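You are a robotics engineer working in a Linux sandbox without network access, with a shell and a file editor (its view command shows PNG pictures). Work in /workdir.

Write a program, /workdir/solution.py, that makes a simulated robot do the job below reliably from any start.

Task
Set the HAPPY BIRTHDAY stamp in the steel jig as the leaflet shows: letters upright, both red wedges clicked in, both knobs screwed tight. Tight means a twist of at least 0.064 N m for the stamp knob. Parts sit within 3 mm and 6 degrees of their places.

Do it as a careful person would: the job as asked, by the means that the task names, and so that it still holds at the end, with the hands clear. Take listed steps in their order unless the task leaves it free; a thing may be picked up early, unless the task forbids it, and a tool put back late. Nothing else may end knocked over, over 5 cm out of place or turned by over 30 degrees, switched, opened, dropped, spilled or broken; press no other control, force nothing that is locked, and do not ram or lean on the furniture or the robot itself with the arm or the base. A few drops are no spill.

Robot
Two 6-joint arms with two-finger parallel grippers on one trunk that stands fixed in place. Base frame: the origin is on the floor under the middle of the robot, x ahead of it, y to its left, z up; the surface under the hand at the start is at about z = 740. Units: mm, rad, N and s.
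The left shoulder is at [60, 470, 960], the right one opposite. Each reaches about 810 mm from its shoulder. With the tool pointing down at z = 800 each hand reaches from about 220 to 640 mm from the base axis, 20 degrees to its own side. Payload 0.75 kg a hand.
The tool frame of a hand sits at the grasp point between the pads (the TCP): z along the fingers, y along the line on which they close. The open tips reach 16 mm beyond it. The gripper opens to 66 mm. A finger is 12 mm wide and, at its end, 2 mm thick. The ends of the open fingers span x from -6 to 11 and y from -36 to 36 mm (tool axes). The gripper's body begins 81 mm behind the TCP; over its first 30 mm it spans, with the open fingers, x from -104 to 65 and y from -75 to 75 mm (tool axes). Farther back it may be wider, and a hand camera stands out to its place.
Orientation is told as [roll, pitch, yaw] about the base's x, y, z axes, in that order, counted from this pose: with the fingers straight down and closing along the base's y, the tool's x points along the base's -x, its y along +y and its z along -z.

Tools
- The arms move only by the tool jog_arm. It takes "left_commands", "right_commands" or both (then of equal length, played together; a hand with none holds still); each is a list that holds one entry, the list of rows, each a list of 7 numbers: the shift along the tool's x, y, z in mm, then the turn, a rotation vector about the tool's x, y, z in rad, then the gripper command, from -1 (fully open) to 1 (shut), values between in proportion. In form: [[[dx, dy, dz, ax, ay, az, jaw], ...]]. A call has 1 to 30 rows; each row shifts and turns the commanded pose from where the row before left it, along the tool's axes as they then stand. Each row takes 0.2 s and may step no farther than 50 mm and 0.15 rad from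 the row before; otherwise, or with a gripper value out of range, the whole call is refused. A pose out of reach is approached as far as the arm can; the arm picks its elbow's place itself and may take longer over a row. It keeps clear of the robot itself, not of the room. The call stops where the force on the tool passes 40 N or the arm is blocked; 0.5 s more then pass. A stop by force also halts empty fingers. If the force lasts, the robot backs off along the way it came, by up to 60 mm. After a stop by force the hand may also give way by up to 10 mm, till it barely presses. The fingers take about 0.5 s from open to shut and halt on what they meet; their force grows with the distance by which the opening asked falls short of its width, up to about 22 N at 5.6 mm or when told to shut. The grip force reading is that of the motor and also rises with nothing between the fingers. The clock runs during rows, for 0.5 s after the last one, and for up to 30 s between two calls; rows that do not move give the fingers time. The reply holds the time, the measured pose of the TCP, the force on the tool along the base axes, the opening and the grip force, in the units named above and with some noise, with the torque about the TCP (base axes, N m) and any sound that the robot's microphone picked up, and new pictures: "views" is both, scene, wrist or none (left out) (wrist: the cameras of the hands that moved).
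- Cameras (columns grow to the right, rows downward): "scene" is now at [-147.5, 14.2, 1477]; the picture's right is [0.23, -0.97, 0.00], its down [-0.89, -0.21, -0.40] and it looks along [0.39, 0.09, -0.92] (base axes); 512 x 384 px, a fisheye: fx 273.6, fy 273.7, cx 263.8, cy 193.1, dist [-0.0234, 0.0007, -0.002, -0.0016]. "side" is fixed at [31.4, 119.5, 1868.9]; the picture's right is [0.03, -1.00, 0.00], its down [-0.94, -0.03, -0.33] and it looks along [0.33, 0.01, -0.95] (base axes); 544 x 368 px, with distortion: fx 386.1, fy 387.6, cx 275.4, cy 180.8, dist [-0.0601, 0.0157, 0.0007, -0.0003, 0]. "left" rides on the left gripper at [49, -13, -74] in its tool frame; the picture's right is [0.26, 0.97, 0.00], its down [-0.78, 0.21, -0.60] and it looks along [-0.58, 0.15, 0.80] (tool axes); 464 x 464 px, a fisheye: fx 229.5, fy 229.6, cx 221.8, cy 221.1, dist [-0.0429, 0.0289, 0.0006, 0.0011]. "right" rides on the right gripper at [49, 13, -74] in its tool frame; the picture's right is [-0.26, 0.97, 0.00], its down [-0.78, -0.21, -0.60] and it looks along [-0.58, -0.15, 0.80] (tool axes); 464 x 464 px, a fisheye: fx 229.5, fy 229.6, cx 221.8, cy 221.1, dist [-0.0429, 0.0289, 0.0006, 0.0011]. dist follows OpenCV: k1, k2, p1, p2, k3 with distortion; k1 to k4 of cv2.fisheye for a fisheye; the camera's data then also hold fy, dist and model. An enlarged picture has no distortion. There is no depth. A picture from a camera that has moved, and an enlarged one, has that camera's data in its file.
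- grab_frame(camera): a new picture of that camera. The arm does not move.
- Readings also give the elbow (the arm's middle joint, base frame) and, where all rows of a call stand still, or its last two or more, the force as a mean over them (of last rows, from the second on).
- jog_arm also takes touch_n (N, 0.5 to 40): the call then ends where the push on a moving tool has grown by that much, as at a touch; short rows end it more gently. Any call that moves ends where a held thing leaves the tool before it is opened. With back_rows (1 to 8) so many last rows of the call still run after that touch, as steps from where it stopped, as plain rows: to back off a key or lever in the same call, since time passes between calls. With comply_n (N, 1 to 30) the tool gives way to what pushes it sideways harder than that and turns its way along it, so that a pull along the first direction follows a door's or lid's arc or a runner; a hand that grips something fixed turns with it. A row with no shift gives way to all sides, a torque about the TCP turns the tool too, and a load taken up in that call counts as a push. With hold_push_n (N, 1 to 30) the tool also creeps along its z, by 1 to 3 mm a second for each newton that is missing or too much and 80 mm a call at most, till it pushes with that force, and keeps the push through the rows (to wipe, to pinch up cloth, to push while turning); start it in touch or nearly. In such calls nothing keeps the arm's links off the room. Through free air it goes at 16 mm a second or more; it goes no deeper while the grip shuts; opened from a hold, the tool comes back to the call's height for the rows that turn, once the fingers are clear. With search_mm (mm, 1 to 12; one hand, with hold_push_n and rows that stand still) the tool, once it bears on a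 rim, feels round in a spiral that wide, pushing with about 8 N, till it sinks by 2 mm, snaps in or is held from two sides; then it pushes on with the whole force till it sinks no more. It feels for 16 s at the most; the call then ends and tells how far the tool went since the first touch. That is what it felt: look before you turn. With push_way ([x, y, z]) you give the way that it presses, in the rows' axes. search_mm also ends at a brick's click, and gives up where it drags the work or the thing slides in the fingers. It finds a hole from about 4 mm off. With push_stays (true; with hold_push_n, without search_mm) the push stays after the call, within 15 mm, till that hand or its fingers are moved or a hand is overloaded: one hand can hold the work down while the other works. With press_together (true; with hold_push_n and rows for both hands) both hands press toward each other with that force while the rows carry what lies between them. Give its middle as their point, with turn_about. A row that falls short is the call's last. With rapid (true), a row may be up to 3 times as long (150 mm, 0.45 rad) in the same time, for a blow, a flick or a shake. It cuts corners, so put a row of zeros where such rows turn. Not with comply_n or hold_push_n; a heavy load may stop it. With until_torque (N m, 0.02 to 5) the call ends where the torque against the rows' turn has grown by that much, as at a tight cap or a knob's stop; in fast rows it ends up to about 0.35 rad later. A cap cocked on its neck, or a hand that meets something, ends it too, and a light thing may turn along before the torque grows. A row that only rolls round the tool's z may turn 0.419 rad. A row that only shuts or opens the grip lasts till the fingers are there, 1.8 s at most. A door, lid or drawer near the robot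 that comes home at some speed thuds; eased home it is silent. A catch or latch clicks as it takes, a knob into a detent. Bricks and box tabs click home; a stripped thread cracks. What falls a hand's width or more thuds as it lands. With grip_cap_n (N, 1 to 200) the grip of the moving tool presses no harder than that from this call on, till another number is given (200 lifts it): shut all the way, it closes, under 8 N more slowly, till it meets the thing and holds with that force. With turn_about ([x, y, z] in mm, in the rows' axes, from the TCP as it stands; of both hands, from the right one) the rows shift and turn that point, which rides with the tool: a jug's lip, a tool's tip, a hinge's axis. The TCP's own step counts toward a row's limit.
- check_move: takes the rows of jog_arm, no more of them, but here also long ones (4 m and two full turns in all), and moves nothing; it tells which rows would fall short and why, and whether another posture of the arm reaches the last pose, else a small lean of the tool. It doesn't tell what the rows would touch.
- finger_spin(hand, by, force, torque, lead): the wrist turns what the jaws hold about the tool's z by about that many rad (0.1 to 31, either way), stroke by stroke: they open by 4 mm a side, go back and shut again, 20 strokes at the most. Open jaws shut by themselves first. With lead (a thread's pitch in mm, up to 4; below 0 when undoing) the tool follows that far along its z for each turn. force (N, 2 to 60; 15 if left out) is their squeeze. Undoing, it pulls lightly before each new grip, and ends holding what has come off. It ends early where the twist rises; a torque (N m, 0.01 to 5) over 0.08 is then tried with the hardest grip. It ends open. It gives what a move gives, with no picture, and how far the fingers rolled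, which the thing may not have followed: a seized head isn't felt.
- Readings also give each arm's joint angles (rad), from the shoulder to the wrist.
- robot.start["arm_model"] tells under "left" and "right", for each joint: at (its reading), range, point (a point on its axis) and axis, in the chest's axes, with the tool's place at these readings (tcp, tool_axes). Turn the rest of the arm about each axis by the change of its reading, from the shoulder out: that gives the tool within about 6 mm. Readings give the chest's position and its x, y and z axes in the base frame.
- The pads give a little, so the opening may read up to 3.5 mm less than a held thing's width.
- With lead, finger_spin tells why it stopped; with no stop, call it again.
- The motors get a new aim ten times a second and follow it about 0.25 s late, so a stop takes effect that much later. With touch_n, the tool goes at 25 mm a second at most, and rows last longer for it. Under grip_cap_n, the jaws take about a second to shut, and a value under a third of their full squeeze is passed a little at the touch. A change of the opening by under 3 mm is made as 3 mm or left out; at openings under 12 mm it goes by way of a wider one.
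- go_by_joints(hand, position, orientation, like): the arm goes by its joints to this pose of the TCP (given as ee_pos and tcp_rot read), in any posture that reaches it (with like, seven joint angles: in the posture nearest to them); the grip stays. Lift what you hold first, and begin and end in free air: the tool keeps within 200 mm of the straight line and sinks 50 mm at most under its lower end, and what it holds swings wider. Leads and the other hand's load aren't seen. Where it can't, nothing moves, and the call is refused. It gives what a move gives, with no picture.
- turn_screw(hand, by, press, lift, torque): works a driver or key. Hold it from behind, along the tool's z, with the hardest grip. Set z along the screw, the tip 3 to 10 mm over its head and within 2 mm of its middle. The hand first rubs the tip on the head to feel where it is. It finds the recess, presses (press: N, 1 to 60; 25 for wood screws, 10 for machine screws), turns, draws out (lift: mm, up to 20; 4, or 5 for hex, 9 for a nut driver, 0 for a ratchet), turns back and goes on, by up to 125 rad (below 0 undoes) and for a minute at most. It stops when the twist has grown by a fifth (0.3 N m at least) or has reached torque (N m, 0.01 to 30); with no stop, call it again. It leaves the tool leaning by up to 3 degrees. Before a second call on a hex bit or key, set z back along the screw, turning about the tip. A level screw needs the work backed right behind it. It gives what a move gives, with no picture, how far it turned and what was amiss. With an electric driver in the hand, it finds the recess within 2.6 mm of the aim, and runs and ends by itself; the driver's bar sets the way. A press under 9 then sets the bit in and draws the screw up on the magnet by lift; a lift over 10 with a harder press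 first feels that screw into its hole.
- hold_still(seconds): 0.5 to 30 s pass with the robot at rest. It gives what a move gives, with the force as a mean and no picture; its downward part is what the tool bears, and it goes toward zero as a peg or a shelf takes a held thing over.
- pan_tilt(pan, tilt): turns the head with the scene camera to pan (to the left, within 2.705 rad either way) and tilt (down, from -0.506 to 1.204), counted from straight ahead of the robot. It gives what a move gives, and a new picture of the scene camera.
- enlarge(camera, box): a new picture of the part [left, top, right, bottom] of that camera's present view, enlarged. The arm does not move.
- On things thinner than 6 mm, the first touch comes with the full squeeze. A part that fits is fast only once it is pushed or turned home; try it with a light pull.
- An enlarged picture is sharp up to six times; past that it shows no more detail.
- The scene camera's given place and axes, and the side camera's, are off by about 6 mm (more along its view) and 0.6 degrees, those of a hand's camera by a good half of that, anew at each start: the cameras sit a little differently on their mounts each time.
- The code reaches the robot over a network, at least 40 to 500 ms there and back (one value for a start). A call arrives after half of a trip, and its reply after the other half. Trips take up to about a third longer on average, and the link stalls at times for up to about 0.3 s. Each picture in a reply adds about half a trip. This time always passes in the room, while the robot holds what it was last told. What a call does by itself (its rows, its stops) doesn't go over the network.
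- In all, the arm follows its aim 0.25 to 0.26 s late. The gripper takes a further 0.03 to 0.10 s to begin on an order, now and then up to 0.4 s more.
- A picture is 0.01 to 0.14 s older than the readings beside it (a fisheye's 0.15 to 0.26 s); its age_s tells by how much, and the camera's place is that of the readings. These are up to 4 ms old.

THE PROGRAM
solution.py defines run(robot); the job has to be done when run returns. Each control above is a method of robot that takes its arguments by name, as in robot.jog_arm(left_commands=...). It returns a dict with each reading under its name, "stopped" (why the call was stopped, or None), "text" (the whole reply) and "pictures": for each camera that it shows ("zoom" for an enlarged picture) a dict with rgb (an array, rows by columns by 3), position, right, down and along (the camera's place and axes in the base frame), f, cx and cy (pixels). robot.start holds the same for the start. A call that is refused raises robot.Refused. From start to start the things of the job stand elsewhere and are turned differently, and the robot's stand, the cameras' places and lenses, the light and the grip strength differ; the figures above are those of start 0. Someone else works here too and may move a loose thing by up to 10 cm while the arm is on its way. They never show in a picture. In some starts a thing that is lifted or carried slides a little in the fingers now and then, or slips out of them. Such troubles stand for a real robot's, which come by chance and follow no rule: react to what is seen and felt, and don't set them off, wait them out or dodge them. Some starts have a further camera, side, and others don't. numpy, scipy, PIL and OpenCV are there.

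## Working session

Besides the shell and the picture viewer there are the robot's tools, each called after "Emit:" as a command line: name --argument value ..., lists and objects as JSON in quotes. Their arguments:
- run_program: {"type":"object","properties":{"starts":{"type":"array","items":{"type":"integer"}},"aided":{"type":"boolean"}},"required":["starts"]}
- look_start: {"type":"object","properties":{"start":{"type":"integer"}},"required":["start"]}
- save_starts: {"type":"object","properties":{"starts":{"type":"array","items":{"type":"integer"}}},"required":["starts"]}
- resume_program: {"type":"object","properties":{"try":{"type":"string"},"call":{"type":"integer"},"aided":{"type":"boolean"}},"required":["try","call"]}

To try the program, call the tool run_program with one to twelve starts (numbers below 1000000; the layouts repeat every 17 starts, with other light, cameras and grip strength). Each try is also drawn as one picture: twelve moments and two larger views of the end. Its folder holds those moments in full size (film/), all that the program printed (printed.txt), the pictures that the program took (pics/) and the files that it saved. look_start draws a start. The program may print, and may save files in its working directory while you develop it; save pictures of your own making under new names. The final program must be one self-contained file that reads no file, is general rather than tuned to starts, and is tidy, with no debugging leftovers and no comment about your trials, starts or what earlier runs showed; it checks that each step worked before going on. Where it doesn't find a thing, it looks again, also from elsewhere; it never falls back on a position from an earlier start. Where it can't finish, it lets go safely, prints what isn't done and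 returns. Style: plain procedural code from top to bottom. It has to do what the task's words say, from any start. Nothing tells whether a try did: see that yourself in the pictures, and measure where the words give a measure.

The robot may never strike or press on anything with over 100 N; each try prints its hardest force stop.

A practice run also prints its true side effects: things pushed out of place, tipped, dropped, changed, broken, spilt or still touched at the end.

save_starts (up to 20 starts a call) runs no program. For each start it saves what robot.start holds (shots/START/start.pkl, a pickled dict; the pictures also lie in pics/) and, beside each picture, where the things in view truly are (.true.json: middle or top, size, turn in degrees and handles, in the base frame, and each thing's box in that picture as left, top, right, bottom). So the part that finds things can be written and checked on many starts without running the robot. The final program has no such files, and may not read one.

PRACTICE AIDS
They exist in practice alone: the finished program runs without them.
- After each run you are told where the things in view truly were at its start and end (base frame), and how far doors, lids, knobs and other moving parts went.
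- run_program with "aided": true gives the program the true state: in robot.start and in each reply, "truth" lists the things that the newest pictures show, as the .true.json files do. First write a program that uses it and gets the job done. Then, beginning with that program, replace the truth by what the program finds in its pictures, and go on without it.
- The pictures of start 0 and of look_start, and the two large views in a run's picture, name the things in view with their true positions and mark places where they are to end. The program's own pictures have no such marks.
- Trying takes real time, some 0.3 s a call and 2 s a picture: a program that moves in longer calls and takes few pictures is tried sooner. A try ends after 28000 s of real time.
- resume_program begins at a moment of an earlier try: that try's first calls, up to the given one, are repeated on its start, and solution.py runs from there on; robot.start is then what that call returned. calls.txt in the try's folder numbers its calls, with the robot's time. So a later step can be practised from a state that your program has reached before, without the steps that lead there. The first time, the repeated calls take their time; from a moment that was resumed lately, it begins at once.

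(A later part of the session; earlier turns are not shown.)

```bash
cd /workdir && cat src/p9_plan.py src/pa_skills.py src/pb_steps.py src/pz_main.py
```

```text
# ---------------------------------------------------------------- planning how to get a part to its place

JAW_GAP = 4.5
MOVE_COST = 2.0


def hover(tool):
    """The pose above a grasp at which the fingertips clear everything on the table."""
    return raised(tool, np.maximum(TABLE + 60 - carry(tool, FINGERTIP)[..., 2], 25))


def grasp_costs(arm, kind, poses, boxes, gap):
    """The cost of each grasp of a part at each of these poses: by reach alone, or with boxes by room as well."""
    slopes = np.einsum('...i,gij->...gj', poses[..., 2, :3], kind.grasps[:, :3, :3])
    usable = np.nonzero((slopes[..., 2] < -np.cos(58 * DEG)) & (np.abs(slopes[..., 1]) < 0.52))
    tools, widths = poses[usable[:-1]] @ kind.grasps[usable[-1]], kind.widths[usable[-1]]
    joints = joints_for(arm, tools)
    cost = 2 * strain(joints) + 1.5 * (1 + tools[:, 2, 2]) + 4 * np.abs(tools[:, 2, 1])
    for width in np.unique(widths[np.isfinite(cost)]) if boxes else ():
        chosen = np.flatnonzero(np.isfinite(cost) & (widths == width))
        above = joints_for(arm, hover(tools[chosen]))
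        fine = np.isfinite(strain(above)) & (np.abs(above - joints[chosen]).max(1) < 0.6)
        gaps = np.zeros(len(chosen))
        gaps[fine] = np.minimum(arm_clearance(arm, joints[chosen[fine]], width + 2 * gap, boxes, 15),
                                arm_clearance(arm, above[fine], WIDE_OPEN, boxes, 20) - 5)
        cost[chosen] += np.where(gaps > 1, 4 * np.exp(-gaps / 2.5), np.inf)
    costs = np.full(slopes.shape[:-1], np.inf, np.float32)
    costs[usable] = cost
    return costs


def hold_costs(cell, kind, poses, boxes=None, gap=JAW_GAP):
    """Costs by pose, twin and hold. A hold is an arm with a grasp in which the fingers touch with their tips alone."""
    snug = np.zeros(len(kind.grasps))
    for width in np.unique(kind.widths):
        room = clearance(kind.grasps[kind.widths == width], hand_balls(cell.arms[1], width + 4), kind.boxes, 5)
        snug[kind.widths == width] = np.where(room > 1, 0, np.inf)
    return np.concatenate([grasp_costs(arm, kind, poses[:, None] @ kind.twins, boxes, gap) + snug.astype(np.float32)
                           for arm in cell.arms], 2)


def pick_costs(cell, thing, boxes):
    """The ways to take a part up: costs by skew, twin and hold, and for each skew the part's pose and the jaws' gap.

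    The jaws may close somewhat askew on a part that is hard to reach, which turns it square to them.
    """
    ways = []
    for skew in np.array([0] if thing.kind is FRAME else [0, -10, 10, -20, 20, -28, 28]) * DEG:
        if not ways or ways[0][0].min() > 2:
            pose, gap = rigid(middle_of(thing), skew * Z) @ rigid(-middle_of(thing)) @ thing.pose, JAW_GAP + 12 * abs(skew)
            ways.append((hold_costs(cell, thing.kind, pose[None], boxes, gap)[0] + 9 * abs(skew), pose, gap))
    return [np.array(column) for column in zip(*ways)]


def stages_for(cell, thing):
    """Some free places on the table where a part can be put down to be gripped anew, and a cost for each."""
    (_, right), (back, left) = cell.bounds
    taken = np.ones((500, 800), np.uint8)
    taken[110:int(back / 2), int(right / 2) + 400:int(left / 2) + 400] = 0
    for pose, half, _ in boxes_of([other for other in cell.things if other is not thing]):
        corners = carry(pose, block(*zip(-half, half)))[:, 1::-1] / 2 + (400, 0)
        cv2.fillConvexPoly(taken, cv2.convexHull(np.rint(corners).astype(np.int32)), 1)
    room = 2 * ndimage.distance_transform_edt(1 - taken).astype(np.float32)
    random, count = np.random.default_rng(thing.troubles), 12000
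    places = rigid(random.uniform((240, -560, TABLE), (600, 420, TABLE), (count, 3)),
                   np.multiply.outer(random.uniform(0, 2 * np.pi, count), Z))
    rests = random.integers(0, max(len(thing.kind.rests) - 1, 1), count)
    poses = places @ np.array(thing.kind.rests)[rests]
    gaps = sample(room, carry(poses, load_balls(thing.kind, np.eye(4))[:, :3])[..., 1::-1] / 2 + (400, 0)).min(1)
    costs = (np.where(gaps > 8, 2 * np.exp(-gaps / 20), np.inf) + 0.5 * (rests > 0)
             + norm(origin(places)[:, :2] - (320, -60), axis=1) / 500)
    order = np.argsort(costs + random.uniform(0, 6, count))[:2400 // max(len(thing.kind.twins), 8)]
    order = order[np.isfinite(costs[order])]
    return poses[order], costs[order]


def cheapest_chain(costs, tolls, ends):
    """The cost of the cheapest way from the first state to one of the last few, and its (hold, next state) moves.

    Costs are by state and by hold; a move needs one hold at both of its ends.
    """
    reached = np.where(np.arange(len(costs)) == 0, 0, np.inf)
    layers, best = [], (np.inf, [])
    while len(layers) < 4 and reached.min() + MOVE_COST < best[0]:
        picks = reached[:, None] + costs
        places = picks.min(0) + costs
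        layers.append((picks.argmin(0), places.argmin(1)))
        reached = places.min(1) + tolls + MOVE_COST
        state = len(costs) - ends + reached[-ends:].argmin()
        if reached[state] < best[0]:
            best = (reached[state], [])
            for sources, holds in layers[::-1]:
                best[1].insert(0, (holds[state], state))
                state = sources[holds[state]]
        reached[0] = reached[-ends:] = np.inf
    return best


def plan_move(cell, thing, goal=None, extra=0.0):
    """The first move of the best way to get a part to its goal, or else to any free place; None if there is none.

    Extra is a further cost at the goal for each arm and grasp. In the move, `approach` is the tool's pose in the
    part's axes before the jaws close, `grasp` the same after, and `target` the pose to put the part in.
    """
    kind, others = thing.kind, obstacles(cell, thing)
    picks, sources, gaps = pick_costs(cell, thing, others)
    poses, tolls, total, chain = np.zeros((0, 4, 4)), np.zeros(1), np.inf, []
    costs = np.zeros((0, *picks.shape[1:]), np.float32)
    if goal is not None:
        poses, tolls = goal[None], np.zeros(2)
        costs = hold_costs(cell, kind, poses, others) + np.float32(np.ravel(extra))
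        total, chain = cheapest_chain(np.vstack([picks.min((0, 1)), costs.min(1)]), tolls, 1)
    if total > 2 * MOVE_COST + 2.5 and np.isfinite(picks).any():
        stages, fees = stages_for(cell, thing)
        ends, checked = len(poses) or len(stages), {len(stages)}
        poses, tolls = np.vstack([stages, poses]), np.insert(tolls, 1, fees)
        costs = np.vstack([hold_costs(cell, kind, stages), costs])
        least = np.vstack([picks.min((0, 1)), costs.min(1)])
        while ends:
            total, chain = cheapest_chain(least, tolls, ends)
            doubtful = [state - 1 for _, state in chain if state - 1 not in checked]
            if not doubtful:
                break
            costs[doubtful] = hold_costs(cell, kind, poses[doubtful], others)
            least[1:][doubtful] = costs[doubtful].min(1)
            least[1:][np.setdiff1d(range(len(poses)), [*checked, *doubtful])] += 0.1
            checked.update(doubtful)
    if not chain:
        return None
    hold, state = chain[0]
    side, number = divmod(hold, len(kind.grasps))
    skew, twin = divmod(picks[..., hold].argmin(), len(kind.twins))
    return Record(arm=cell.arms[side], grasp=kind.grasps[number], width=kind.widths[number], gap=gaps[skew],
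                  approach=inv(thing.pose) @ sources[skew] @ kind.twins[twin] @ kind.grasps[number],
                  target=poses[state - 1] @ kind.twins[costs[state - 1, :, hold].argmin()],
                  last=len(chain) == 1, cost=total)


# ---------------------------------------------------------------- measuring with a hand's camera

def finger_faces(side):
    (tip_xs, root_xs), (tip_ys, root_ys), (tip_z, root_z) = FINGER
    root = block(root_xs, side * np.array(root_ys), (root_z,))
    return [faces_of(np.vstack([root, end])) for end in (block(tip_xs, side * np.array(tip_ys), (tip_z,)),
                                                         block((-22, 33), (2 * side, 26 * side), (-62,)))]


FINGER_FACES = {side: finger_faces(side) for side in (-1, 1)}
ON_TABLE = (3, 3, 1, 0.4, 0.4, 5)
IN_HAND = (2, 1, 2, 2, 5, 2)


def measure(cell, arm, view, thing, spread, axes=None):
    """Fit a thing's pose in a hand's view and keep it if the edges bear it out."""
    screens = [(faces, arm.tool @ rigid(side * arm.width / 2 * Y), 0.7)
               for side, solids in FINGER_FACES.items() for faces in solids]
    screens += [(faces, other.pose, 0.3) for other in cell.things for faces in other.kind.shape.faces
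                if other is not thing and norm(middle_of(other) - middle_of(thing)) < thing.kind.radius + other.kind.radius + 40]
    pose, share, _ = fit([view], thing.kind.shape, thing.pose, spread, axes, screens)
    if share > 0.4:
        thing.pose = pose
        if thing is arm.load:
            arm.hold = inv(arm.tool) @ pose
    return share > 0.4


def view_on(cell, arm, thing):
    return hand_view(cell, arm, around(middle_of(thing), min(thing.kind.radius + 18, 90)))


def check_load(cell, arm, view=None):
    """Measure how the hand holds its load."""
    if arm.width < 10:
        raise Trouble(f'the {arm.load.kind.name} has slipped out of the fingers')
    view = view or view_on(cell, arm, arm.load)
    spread = np.multiply(IN_HAND, (1, 1, 1, 0.4, 0.4, 0.4) if arm.load.kind is FRAME else 1)
    if not any(measure(cell, arm, view, arm.load, width * spread, arm.tool) for width in (1, 3)):
        raise Trouble(f'the {arm.load.kind.name} is not seen between the fingers')


# ---------------------------------------------------------------- picking up and putting down

def take(cell, thing, move):
    """Look at a part from above it, grip it and lift it."""
    arm = move.arm
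    arm.opening = WIDE_OPEN
    travel(cell, arm, hover(thing.pose @ move.approach))
    spread = np.multiply(ON_TABLE, (1, 1, 1, 1, 1, 0.3) if thing.kind is FRAME else 1)
    if not measure(cell, arm, view_on(cell, arm, thing), thing, spread):
        raise Trouble(f'the {thing.kind.name} is not where it was')
    tool = thing.pose @ move.approach
    set_jaws(cell, arm, min(move.width + 2 * move.gap, WIDE_OPEN))
    glide(cell, arm, hover(tool), raised(tool, 18))
    settle(cell, arm, raised(tool, 9), 1.5)
    settle(cell, arm, tool, 0.9)
    set_jaws(cell, arm, 0.0)
    if not -4.5 < arm.width - move.width < move.gap:
        raise Trouble(f'the fingers have not got the {thing.kind.name}')
    arm.load, arm.hold = thing, inv(move.grasp) 
    glide(cell, arm, hover(tool))
    check_load(cell, arm)


def let_go(cell, arm, gap=JAW_GAP):
    """Open the jaws and lift the hand clear."""
    arm.load = None
    set_jaws(cell, arm, min(arm.width + 2 + 2 * gap, WIDE_OPEN))
    glide(cell, arm, hover(arm.goal), touching=True)


def put_down(cell, arm, target):
    travel(cell, arm, hover(target @ inv(arm.hold)))
    check_load(cell, arm)
    tool = target @ inv(arm.hold)
    glide(cell, arm, hover(tool), raised(tool, 6))
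    settle(cell, arm, raised(tool, 2.5), 1.5)
    glide(cell, arm, raised(tool, -0.7))
    thing = arm.load
    let_go(cell, arm)
    thing.pose = target


def bring(cell, thing, goal, extra=0.0):
    """Get a part into the hand that can put it in its goal, by way of the table if need be.

    Returns that arm and the twin of the goal that it can reach.
    """
    for _ in range(5):
        move = plan_move(cell, thing, goal, extra)
        if move is None:
            break
        take(cell, thing, move)
        if move.last:
            return move.arm, move.target
        put_down(cell, move.arm, move.target)
    raise Trouble(f'there is no way to bring the {thing.kind.name}')


# ---------------------------------------------------------------- the leaflet's steps

ROWS = {SLOT_MIDDLE: FLOWER + 'HAPPY' + FLOWER, -SLOT_MIDDLE: 'BIRTHDAY'}


def loose(cell, name, sign=None):
    return [thing for thing in cell.things if thing.kind.name == name and thing.sign == sign and not thing.set]


def lower_into(cell, arm, tool, rim, way):
    """Lower the load from just above a rim to its place, feeling to and fro along a way where it meets the rim."""
    glide(cell, arm, raised(tool, rim - 5), stride=2.5)
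    for reach in (1.5, 2.5, 3.5, 0):
        if miss(arm, tool)[2] > 2.5 - rim:
            glide(cell, arm, raised(tool, -1), stride=4, touching=True)
            return miss(arm, tool)[2] > -2
        if reach:
            glide(cell, arm, *[rigid(share * reach * way) @ raised(tool, rim - 5) for share in (1, -1, 0)],
                  stride=0.8, touching=True)
    return False


def set_frame(cell):
    jig, frame = loose(cell, 'jig')[0], loose(cell, 'frame')[0]
    arm, goal = bring(cell, frame, raised(jig.pose, JIG_HEIGHT))
    travel(cell, arm, raised(goal @ inv(arm.hold), 45))
    check_load(cell, arm)
    tool = goal @ inv(arm.hold)
    glide(cell, arm, raised(tool, 45), raised(tool, 16))
    settle(cell, arm, raised(tool, 12), 0.8)
    if not lower_into(cell, arm, tool, 8, X):
        raise Trouble('the frame does not go into the jig')
    let_go(cell, arm)
    set_jaws(cell, arm, WIDE_OPEN)
    view = view_on(cell, arm, frame)
    frame.pose = goal
    measure(cell, arm, view, frame, (2, 2, 2, 1, 1, 1))
    frame.set = True
    return frame


def slot_costs(kind, height, least, best, most):
    """Further costs for the grasps that put a part into a slot.

    The right hand does it, closing across the slot and leaning in from the arrows' end.
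    """
    lean = np.arctan2(-kind.grasps[:, 0, 2], -kind.grasps[:, 2, 2]) / DEG
    fine = ((np.abs(kind.grasps[:, 1, 1]) > 0.9) & (np.abs(carry(kind.grasps, FINGERTIP)[:, 2] - height) < 1)
            & (lean > least) & (lean < most) & ((kind.grasps[:, 0, 0] > 0) | (kind is WEDGE)))
    return [np.full(len(lean), np.inf), np.where(fine, ((lean - best) / 25) ** 2, np.inf)]


def line_up(cell, arm, frame, place, height, tolerance):
    """Hold the load over its place in the frame, by pictures that show both. Returns the tool's pose for the place."""
    for _ in range(4):
        view = hand_view(cell, arm, around(carry(arm.load.pose, 8 * Z), 48))
        check_load(cell, arm, view)
        if not measure(cell, arm, view, frame, (1.5, 1.5, 1.5, 0.3, 0.3, 0.4)):
            raise Trouble('the frame is not seen in the jig')
        tool, foot = frame.pose @ place @ inv(arm.hold), origin(arm.hold)
        there = norm(miss(arm, raised(tool, height), foot) / tolerance) < 1
        if there or settle(cell, arm, raised(tool, height), tolerance, foot):
            return tool
    raise Trouble(f'the {arm.load.kind.name} cannot be held steady over its place')


def set_stamp(cell, frame, y, number):
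    """Put a row's next stamp in at the slot's free end, and slide it up to the others."""
    row = ROWS[y]
    lengths = [24 if sign == FLOWER else 16 for sign in row]
    entry = rigid((SLOT_END - 7.5 - lengths[number] / 2, y, 0))
    stamp = loose(cell, 'stamp', row[number])[0]
    arm, goal = bring(cell, stamp, frame.pose @ entry, slot_costs(stamp.kind, 23, 14, 24, 46))
    entry = inv(frame.pose) @ goal
    travel(cell, arm, raised(goal @ inv(arm.hold), 48))
    line_up(cell, arm, frame, entry, FRAME_HEIGHT + 7, 1.5)
    tool = line_up(cell, arm, frame, entry, FRAME_HEIGHT + 2.5, (0.3, 1.5, 1.2))
    if not lower_into(cell, arm, tool, FRAME_HEIGHT, frame.pose[:3, 1]):
        raise Trouble('the stamp does not go into its slot')
    push = (lengths + [-6])[number + 1] + 7.5 + (2 if number == len(row) - 2 else 0) + (8 if number == len(row) - 1 else 0)
    glide(cell, arm, rigid(-push * frame.pose[:3, 0]) @ tool, stride=4, touching=True)
    let_go(cell, arm, 3.5)
    stamp.set = True
    frame.rows[y].append(stamp)
    end = SLOT_END - 7.5 - push
    for other, length in list(zip(frame.rows[y], lengths))[::-1]:
        other.pose = frame.pose @ rigid((end - length / 2, y, 0))
        end -= length
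    set_jaws(cell, arm, WIDE_OPEN)
    measure(cell, arm, view_on(cell, arm, stamp), stamp, (2, 1, 1.5, 1, 1, 2), frame.pose)


# ---------------------------------------------------------------- the job

def run(robot):
    arms = [arm_of(robot.start, name) for name in SIDES]
    cell = Record(robot=robot, arms=arms, things=[], head_error=np.eye(4), bounds=((200, -640), (900, 700)))
    note(cell, robot.pan_tilt(pan=0.0, tilt=0.87))
    head = head_view(cell)
    cell.bounds, cell.things = survey(head, [])
    calibrate(cell, head)
    cell.bounds, cell.things = survey(head_view(cell), [])
    frame = set_frame(cell)
    frame.rows = {y: [] for y in ROWS}
    for y, row in ROWS.items():
        for number in range(len(row)):
            set_stamp(cell, frame, y, number)
    park(cell, *arms)
```

```bash
cd /workdir && cat src/p3_fit.py src/p4_letters.py src/p5_survey.py
```

```text
# ---------------------------------------------------------------- fitting a shape to a picture's edges

def hidden_by(faces, eye, points, margin):
    """Which points lie behind a convex solid, grown by a margin, as seen from the eye."""
    near = faces[:, :3] @ eye + faces[:, 3] - margin
    far = points @ faces[:, :3].T + faces[:, 3] - margin
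    crossing = near / (near - far + 1e-12)
    enter = np.where((near > 0) & (far <= 0), crossing, 0).max(1)
    leave = np.where((near <= 0) & (far > 0), crossing, 1).min(1)
    return (enter < leave) & ~((near > 0) & (far > 0)).any(1)


def edges_in_view(view, shape, pose, screens):
    """Which of a shape's edge points a view shows. Screens are the (faces, pose, margin) of other solids."""
    eye = carry(inv(pose), origin(view.pose))
    first, second = (((eye - shape.points) * normal).sum(1) > 0 for normal in (shape.first, shape.second))
    shown = (first != second) | (first & second & shape.sharp)
    shown = np.flatnonzero(shown & in_picture(view, project(view, carry(pose, shape.points)), 5))
    for faces, place, margin in [(faces, pose, -0.15) for faces in shape.faces] + screens:
        back = inv(place)
        shown = shown[~hidden_by(faces, carry(back, origin(view.pose)), carry(back @ pose, shape.points[shown]), margin)]
    return shown


def edges_across(view, pixels, normals, reach):
    """The picture's edges along each normal: their offsets in pixels, and how clear each is, from 0 to 1."""
    steps = np.arange(-reach - 4, reach + 5)
    along = normals[:, ::-1] * (1, -1)
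    grid = (pixels[:, None, None] + steps[:, None, None] * normals[:, None, None]
            + np.arange(-3, 4)[:, None] * along[:, None, None])
    strip = sample(view.rgb, grid.reshape(len(pixels), -1, 2)).reshape(len(pixels), len(steps), -1, 3)
    strip = strip.mean(2, dtype=np.float32)
    level = ndimage.uniform_filter1d(strip, 7, axis=1) + 10
    slope = ndimage.gaussian_filter1d(strip, 1.0, axis=1, order=1)
    grey = level / level.sum(2, keepdims=True) * slope.sum(2, keepdims=True)
    size = norm(grey, axis=2) + 2.5 * norm(slope - grey, axis=2)
    before, after = np.roll(size, 1, 1), np.roll(size, -1, 1)
    crisp = size - (np.roll(size, 3, 1) + np.roll(size, -3, 1)) / 2
    contrast = np.maximum(crisp - 1.5 * np.median(size), 0) / level.mean(2)
    clear = np.where((size > before) & (size >= after), contrast / (contrast + 0.04), 0)
    offsets = steps + np.clip(0.5 * (before - after) / (before - 2 * size + after - 1e-9), -0.5, 0.5)
    return offsets[:, 4:-4], clear[:, 4:-4]


GUESSES = np.vstack([np.zeros(6), np.random.default_rng(0).normal(size=(2500, 6))])


def fit(views, shape, pose, spread, axes=None, screens=()):
    """Fit a shape's pose to the edges in some views.

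    Spread is how far the given pose may be off: three shifts and three turns in degrees, in the base's axes or in
    those of the pose `axes`. Returns the pose, the share of its edges that were found and its remaining spread.
    """
    pivot = rigid(carry(pose, shape.middle))
    if axes is not None:
        pivot[:3, :3] = axes[:3, :3]
    local = inv(pivot) @ pose
    spread = np.asarray(spread, float) * np.repeat([1, DEG], 3)

    def posed(x):
        return pivot @ rigid((x * spread)[..., :3], (x * spread)[..., 3:]) @ local

    def measure(x, reach):
        """The edges near the outline at x, and how far each unit of x moves the outline across them."""
        poses, lines = posed(x + np.vstack([np.zeros(6), 0.01 * np.eye(6)])), []
        for view in views:
            shown = edges_in_view(view, shape, poses[0], list(screens))
            shown = shown[::1 + len(shown) // 500]
            if len(shown):
                pixels = project(view, carry(poses, shape.points[shown]))
                ahead = project(view, carry(poses[0], shape.points[shown] + 0.01 * shape.ways[shown]))
                normals = unit(ahead - pixels[0])[:, ::-1] * (1, -1)
                lines.append((view, pixels[0], normals, 100 * ((pixels[1:] - pixels[0]) * normals).sum(2).T))
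        if sum(len(line[1]) for line in lines) < 12:
            return None
        slopes = np.vstack([line[3] for line in lines])
        scale = np.sqrt((slopes ** 2).sum(1).mean())
        reach = int(np.clip(reach * scale, 5, 90))
        offsets, clear = (np.vstack(part) for part in zip(*(edges_across(*line[:3], reach) for line in lines)))
        return slopes, scale, reach, offsets, clear

    x = np.zeros(6)
    for width in (1.0, 0.35, 0.12):
        found = measure(x, 3 * width)
        if found is None:
            return pose, 0.0, spread / np.repeat([1, DEG], 3)
        slopes, scale, reach, offsets, clear = found
        if width * scale < 1:
            break
        blur = max(0.8, 0.2 * width * scale)
        score = np.minimum(ndimage.gaussian_filter1d(clear, blur, axis=1, mode='constant') * blur * 2.5, 1)
        columns = np.clip(np.rint(width * GUESSES @ slopes.T).astype(int) + reach, 0, 2 * reach)
        total = score[np.arange(len(score)), columns].mean(1) - 0.004 * ((x + width * GUESSES) ** 2).sum(1)
        x = x + width * GUESSES[total.argmax()]
    for blurs in ((3, 2, 2, 1.5), (1.5, 1, 1, 1)):
        slopes, _, _, offsets, clear = measure(x, 0) or found
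        step, rows = np.zeros(6), np.arange(len(slopes))
        for blur in blurs:
            weights = clear * np.exp(-0.5 * ((offsets - (slopes @ step)[:, None]) / blur) ** 2)
            best = weights.argmax(1)
            weighted = slopes.T * weights[rows, best]
            information = weighted @ slopes + np.eye(6)
            step = np.linalg.solve(information, weighted @ offsets[rows, best] - x)
        x = x + step
    share = (weights[rows, best] > 0.15).mean()
    return posed(x), share, np.sqrt(np.diag(inv(information))) * spread / np.repeat([1, DEG], 3)


# ---------------------------------------------------------------- reading a stamp's top

def bar(left, right, low, high):
    return [(left, low), (right, low), (right, high), (left, high)]


def slant(x0, y0, x1, y1, width):
    return [(x0, y0), (x0 + width, y0), (x1 + width, y1), (x1, y1)]


def bowl(right, low, high):
    angles = np.linspace(-np.pi / 2, np.pi / 2, 13)
    r, y = (high - low) / 2, (low + high) / 2
    outer = [(-5, low), *zip(right - r + r * np.cos(angles), y + r * np.sin(angles)), (-5, high)]
    inner = [(-5, low + 2.1), *zip(right - r - 0.6 + (r - 2.1) * np.cos(angles), y + (r - 2.1) * np.sin(angles)),
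             (-5, high - 2.1)]
    return outer + inner[::-1]


STEM = bar(-5.3, -2.6, -4.7, 8.2)
GLYPHS = {
    'A': [slant(-6.3, -4.7, -1.6, 8.2, 2.7), slant(3.6, -4.7, -1.1, 8.2, 2.7), bar(-3.5, 3.5, -1.4, 0.6)],
    'B': [STEM, bowl(5.3, 1.0, 8.2), bowl(6.0, -4.7, 3.0)],
    'D': [STEM, bowl(6.1, -4.7, 8.2)],
    'E': [bar(-4.9, -2.2, -4.7, 8.2), bar(-4, 5.2, 6.1, 8.2), bar(-4, 4.6, 0.8, 2.9), bar(-4, 5.5, -4.7, -2.6)],
    'F': [bar(-4.4, -1.7, -4.7, 8.2), bar(-4, 5.1, 6.1, 8.2), bar(-4, 4.8, 0.0, 2.1)],
    'H': [STEM, bar(2.8, 5.5, -4.7, 8.2), bar(-3, 3, 0.8, 3.1)],
    'I': [bar(-1.35, 1.35, -4.7, 8.2)],
    'K': [STEM, slant(-5.0, 0.2, 3.0, 8.2, 3.1), slant(3.4, -4.7, -2.3, 2.5, 3.2)],
    'L': [bar(-4.4, -1.7, -4.7, 8.2), bar(-4, 5.2, -4.7, -2.6)],
    'P': [bar(-4.9, -2.2, -4.7, 8.2), bowl(5.8, -0.1, 8.2)],
    'R': [STEM, bowl(5.6, 0.2, 8.2), slant(3.4, -4.7, 0.0, 0.8, 3.0)],
    'T': [bar(-5.5, 5.5, 6.1, 8.2), bar(-1.35, 1.35, -4.7, 8.2)],
    'Y': [bar(-1.35, 1.35, -4.7, 0.8), slant(-1.4, 0.6, -5.9, 8.2, 2.8), slant(-1.4, 0.6, 3.1, 8.2, 2.8)],
}
FLOWER = '*'
SIGNS = [*GLYPHS, FLOWER]


def top_pattern(sign):
    """The middle 15 x 19 mm of a stamp's top, a pixel to a mm with y along the rows, centred and normalised."""
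    image = np.full((190, 150, 3), 240, np.uint8)
    ring = np.exp(2j * np.pi * np.arange(24) / 24)
    if sign == FLOWER:
        discs = [(petal + 3.1 * ring, (215, 70, 100)) for petal in 4.7 * ring[::4]] + [(2.9 * ring, (245, 190, 70))]
        paints = [(np.c_[disc.real, disc.imag], colour) for disc, colour in discs]
    else:
        paints = [(stroke, (35, 35, 35)) for stroke in GLYPHS[sign]] + [(bar(*np.ravel(RED_LINE)), (200, 50, 55))]
    for polygon, colour in paints:
        cv2.fillPoly(image, [np.rint(np.array(polygon) * 160 + (1192, 1512)).astype(np.int32)], colour, shift=4)
    image = cv2.resize(cv2.GaussianBlur(image.astype(np.float32), (0, 0), 4), (15, 19), interpolation=cv2.INTER_AREA)
    image -= image.mean((0, 1))
    return image / norm(image)


PATTERNS = {sign: top_pattern(sign) for sign in SIGNS}


def likeness(view, pose, signs, reach):
    """How well each sign matches on a stamp's top, for shifts in y and x of up to reach, a mm apart."""
    x, y = np.meshgrid(np.arange(-2 * reach - 14.5, 2 * reach + 15), np.arange(-2 * reach - 18.5, 2 * reach + 19))
    pixels = project(view, carry(pose, np.stack([x / 2, y / 2, np.full_like(x, STAMP_HEIGHT)], -1)))
    image = cv2.resize(sample(view.rgb, pixels).astype(np.float32), None, fx=0.5, fy=0.5, interpolation=cv2.INTER_AREA)
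    return np.array([cv2.matchTemplate(image, PATTERNS[sign], cv2.TM_CCOEFF_NORMED) for sign in signs])


def peak_of(scores):
    """The shift in x and y from the middle of a table of scores to its peak."""
    row, column = np.add(np.unravel_index(scores[1:-1, 1:-1].argmax(), np.subtract(scores.shape, 2)), 1)
    a, b, c = np.array([scores[row, column - 1:column + 2], scores[row - 1:row + 2, column]]).T
    nudge = np.clip(0.5 * (a - c) / (a - 2 * b + c - 1e-9), -1, 1)
    return np.array([*((column, row) + nudge - len(scores) // 2), 0])


def read_top(view, pose, reach, step):
    """Read a stamp at turns `step` degrees apart: its sign, its pose, the match, and the lead over other readings."""
    turns = np.arange(0, 360, step) * DEG
    poses = pose @ about(Z, turns)
    scores = np.array([likeness(view, trial, SIGNS, reach) for trial in poses])
    table = scores.max((2, 3))
    turn, sign = np.unravel_index(table.argmax(), table.shape)
    match = table[turn, sign]
    table[(np.cos(turns - turns[turn]) > 0.7) | (SIGNS[sign] == FLOWER), sign] = 0
    return SIGNS[sign], poses[turn] @ rigid(peak_of(scores[turn, sign])), match, match - table.max()


# ---------------------------------------------------------------- the survey by the head camera

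RESTING = (2, 2, 0.3, 0.1, 0.1, 5)


def thing_of(kind, pose):
    return Record(kind=kind, pose=pose, sign=None, lead=0.0, set=False, troubles=0)


def middle_of(thing):
    return carry(thing.pose, thing.kind.shape.middle)


def upright(thing):
    return thing.pose[2, 2] > 0.95


def stitch(whole, tiles):
    """One view without distortion from pictures that one camera took from one place."""
    view = Record(pose=whole.pose, focal=np.array([1000.0, 1000.0]), centre=np.array([900.0, 520.0]), fisheye=None)
    points = origin(view.pose) + 1000 * rays(view, np.stack(np.meshgrid(np.arange(1800), np.arange(900)), -1))
    view.rgb = sample(whole.rgb, project(whole, points))
    depth = np.zeros(points.shape[:2])
    for tile in tiles:
        pixels = project(tile, points)
        inside = np.minimum(pixels, np.array(tile.rgb.shape[1::-1]) - 1 - pixels).min(-1)
        view.rgb[inside > depth] = sample(tile.rgb, pixels)[inside > depth]
        depth = np.maximum(depth, inside)
    return view


def level_grid(xs, ys, height):
    x, y = np.meshgrid(xs, ys, indexing='ij')
    return np.stack([x, y, np.full(x.shape, height)], -1)


def colours_in(view):
    """Masks of the parts' colours, judged against the table's so that the light's cast drops out."""
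    smooth = cv2.GaussianBlur(view.rgb.astype(np.float32), (0, 0), 1)
    level = np.log(smooth + 8)
    tint = level[..., ::2] - level[..., 1:2]
    table = sample(tint, project(view, level_grid(range(300, 640, 10), range(-400, 400, 10), TABLE)))
    red, blue = np.moveaxis(tint - np.median(table, (0, 1)), -1, 0)
    hue = np.arctan2(blue - 0.15, red - 0.11) / DEG
    warm = (red > 0.13) & (np.hypot(blue - 0.15, red - 0.11) > 0.15)
    bare, glare = np.hypot(red, blue) < 0.09, smooth[..., 1] > 245
    return {'table': bare, 'teal': red < -0.13, 'red': warm & (hue > -18), 'wood': warm & (hue < -18),
            'brown': warm & (hue < -18) & (hue > -53), 'tan': warm & (hue < -53),
            'grey': ~bare & ~warm & ~glare & (red > 0), 'glare': glare}


def blobs_in(mask, least):
    """The boxes (left, top, width, height) round a mask's larger blobs, the largest first."""
    mask = cv2.morphologyEx(mask.astype(np.uint8), cv2.MORPH_OPEN, np.ones((3, 3), np.uint8))
    stats = cv2.connectedComponentsWithStats(mask)[2][1:]
    return [row[:4] for row in stats[np.argsort(-stats[:, 4])] if row[4] >= least]


def table_bounds(view, mask):
    """The near right and the far left corner of the table top that the view shows."""
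    grid = level_grid(np.arange(150, 1100, 4.0), np.arange(-850, 750, 4.0), TABLE)
    bare = sample(mask.astype(np.uint8), project(view, grid))
    rows, columns = (np.flatnonzero(bare.mean(axis) > 0.2) for axis in (1, 0))
    return grid[rows[0], columns[0], :2], grid[rows[-1], columns[-1], :2]


def silhouette(view, solids, pose, corner=(0, 0), size=None):
    mask = np.zeros(size or view.rgb.shape[:2], np.uint8)
    for solid in solids:
        pixels = np.rint(16 * (project(view, carry(pose, solid)) - corner)).astype(np.int32)
        cv2.fillConvexPoly(mask, cv2.convexHull(pixels), 1, shift=4)
    return mask


def best_match(view, evidence, blob, kinds, yaws, rests=None, level=TABLE):
    """The kind and resting pose that explain most of the picture at a blob, and how well they agree with it.

    Evidence has one layer for the part's colour and one for a stamp's top: 1 for, -1 against, 0 where unknown.
    """
    centre = blob[:2] + blob[2:] / 2
    best, most = (None, None, 0.0), 0.0
    for kind in kinds:
        for rest in kind.rests[:rests]:
            height = level + carry(rest, kind.shape.middle)[2]
            spot = on_level(view, centre, height)
            half = int(kind.radius * view.focal[0] / ((spot - origin(view.pose)) @ view.pose[:3, 2])) + 8
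            span = np.maximum(blob[2:] // 2, 10)
            areas = [cv2.getRectSubPix(layer, tuple(2 * (span + half) + 1), tuple(centre)) for layer in evidence]
            for pose in rigid(spot - (height - level) * Z, np.multiply.outer(yaws, Z)) @ rest:
                window = centre - half, (2 * half + 1, 2 * half + 1)
                body = silhouette(view, kind.shape.solids, pose, *window).astype(np.float32)
                shows_top = kind.name == 'stamp' and carry(inv(pose), origin(view.pose))[2] > STAMP_HEIGHT
                top = silhouette(view, [kind.shape.corners[1::2]] * int(shows_top), pose, *window).astype(np.float32)
                scores = sum(cv2.matchTemplate(area, pattern, cv2.TM_CCORR)
                             for area, pattern in zip(areas, (body - top, top)) if pattern.any())
                _, score, _, at = cv2.minMaxLoc(scores)
                if score > most:
                    shift = on_level(view, centre + at - span, height) - spot
                    best, most = (kind, rigid(shift) @ pose, score / body.sum()), score
    return best


def find_all(view, colours, free, kinds, least, step, most=99, legible=False):
    """The things of these kinds in the free part of a view, which is left smaller by them.

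    With legible, only stamps that stand and can be read are taken.
    """
    found, tried = [], set()
    seeds = colours[kinds[0].colour]
    own = colours['wood'] if kinds[0].colour in ('tan', 'brown') else seeds
    votes = [np.where(own, 1, np.where(colours['glare'], 0, -1)), np.where(own | colours['table'], -1, 1)]
    while len(found) < most:
        blobs = [blob for blob in blobs_in(seeds & free, least) if tuple(blob) not in tried]
        if not blobs:
            break
        tried.add(tuple(blobs[0]))
        evidence = [np.where(free, layer, -0.2).astype(np.float32) for layer in votes]
        kind, pose, score = best_match(view, evidence, blobs[0], kinds, np.arange(0, 360, step) * DEG, legible or None)
        thing = thing_of(kind, pose)
        if score > 0.35 and (kind.name == 'stamp' and identify(view, thing, 5, 10) or not legible):
            turns = range(0, 180, 30) if thing.sign == FLOWER else (0,)
            fits = [fit([view], thing.kind.shape, thing.pose @ about(Z, turn * DEG), RESTING) for turn in turns]
            thing.pose, thing.share, _ = max(fits, key=lambda result: result[1])
            thing.score = score
            claim(view, free, thing)
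            found.append(thing)
    return found


def claim(view, free, thing):
    free &= cv2.dilate(silhouette(view, thing.kind.shape.solids, thing.pose), np.ones((3, 3), np.uint8)) == 0


def identify(view, stamp, reach, step):
    """Read a stamp's top if the view shows it, and keep the reading if it is the clearest so far."""
    if unit(carry(inv(stamp.pose), origin(view.pose)) - STAMP_HEIGHT * Z)[2] < 0.25:
        return False
    sign, pose, match, lead = read_top(view, stamp.pose, reach, step)
    if match > 0.72 and lead * match > stamp.lead:
        stamp.sign, stamp.lead, stamp.pose = sign, lead * match, pose
        stamp.kind = FLOWER_STAMP if sign == FLOWER else LETTER_STAMP
    return match > 0.72


def find_leaflet(view, colours):
    """The leaflet, by the teal drawing on it."""
    teal = ndimage.minimum_filter(ndimage.binary_fill_holes(ndimage.maximum_filter(colours['teal'], 15)), 15)
    evidence = [np.where(teal, 1, -1).astype(np.float32)]
    for blob in blobs_in(teal, 20000):
        _, pose, score = best_match(view, evidence, blob, [DRAWING], np.arange(-120, -59, 3) * DEG)
        if score > 0.7:
            return thing_of(LEAFLET, fit([view], DRAWING.shape, pose, (6, 6, 1, 0.2, 0.2, 2))[0])
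    return None


def survey(view, fixtures):
    """The table's bounds, and all things in the head camera's view apart from the fixtures that are known."""
    colours = colours_in(view)
    low, high = table_bounds(view, colours['table'])
    free = silhouette(view, [block(*zip(low + 3, high - 3), (TABLE,))], np.eye(4)) > 0
    known = {thing.kind.name for thing in fixtures}
    things = [] if 'leaflet' in known else list(filter(None, [find_leaflet(view, colours)]))
    for thing in fixtures + things:
        if thing.kind is not JIG:
            claim(view, free, thing)
    if 'frame' not in known:
        for frame in find_all(view, colours, free, [FRAME], 2000, 6, 1):
            arrows = carry(frame.pose, level_grid((-81, -80, -79, 79, 80, 81), (-22, -20, 20, 22), FRAME_HEIGHT))
            shine = sample(view.rgb, project(view, arrows))[..., 0]
            if shine[:3].mean() > shine[3:].mean():
                frame.pose = frame.pose @ about(Z, np.pi)
            things.append(frame)
    things += find_all(view, colours, free, [WEDGE], 150, 12)
    things += find_all(view, colours, free, [KNOB], 150, 12)
    for legible in (True, False):
        things += find_all(view, colours, free, [LETTER_STAMP, FLOWER_STAMP], 80, 20, legible=legible)
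    if 'jig' not in known:
        for jig in find_all(view, colours, free, [JIG], 8000, 6, 1):
            jig.pose = jig.pose @ JIG.twins[int(jig.pose[1, 0] > 0)]
            things.append(jig)
    return (low, high), things
```

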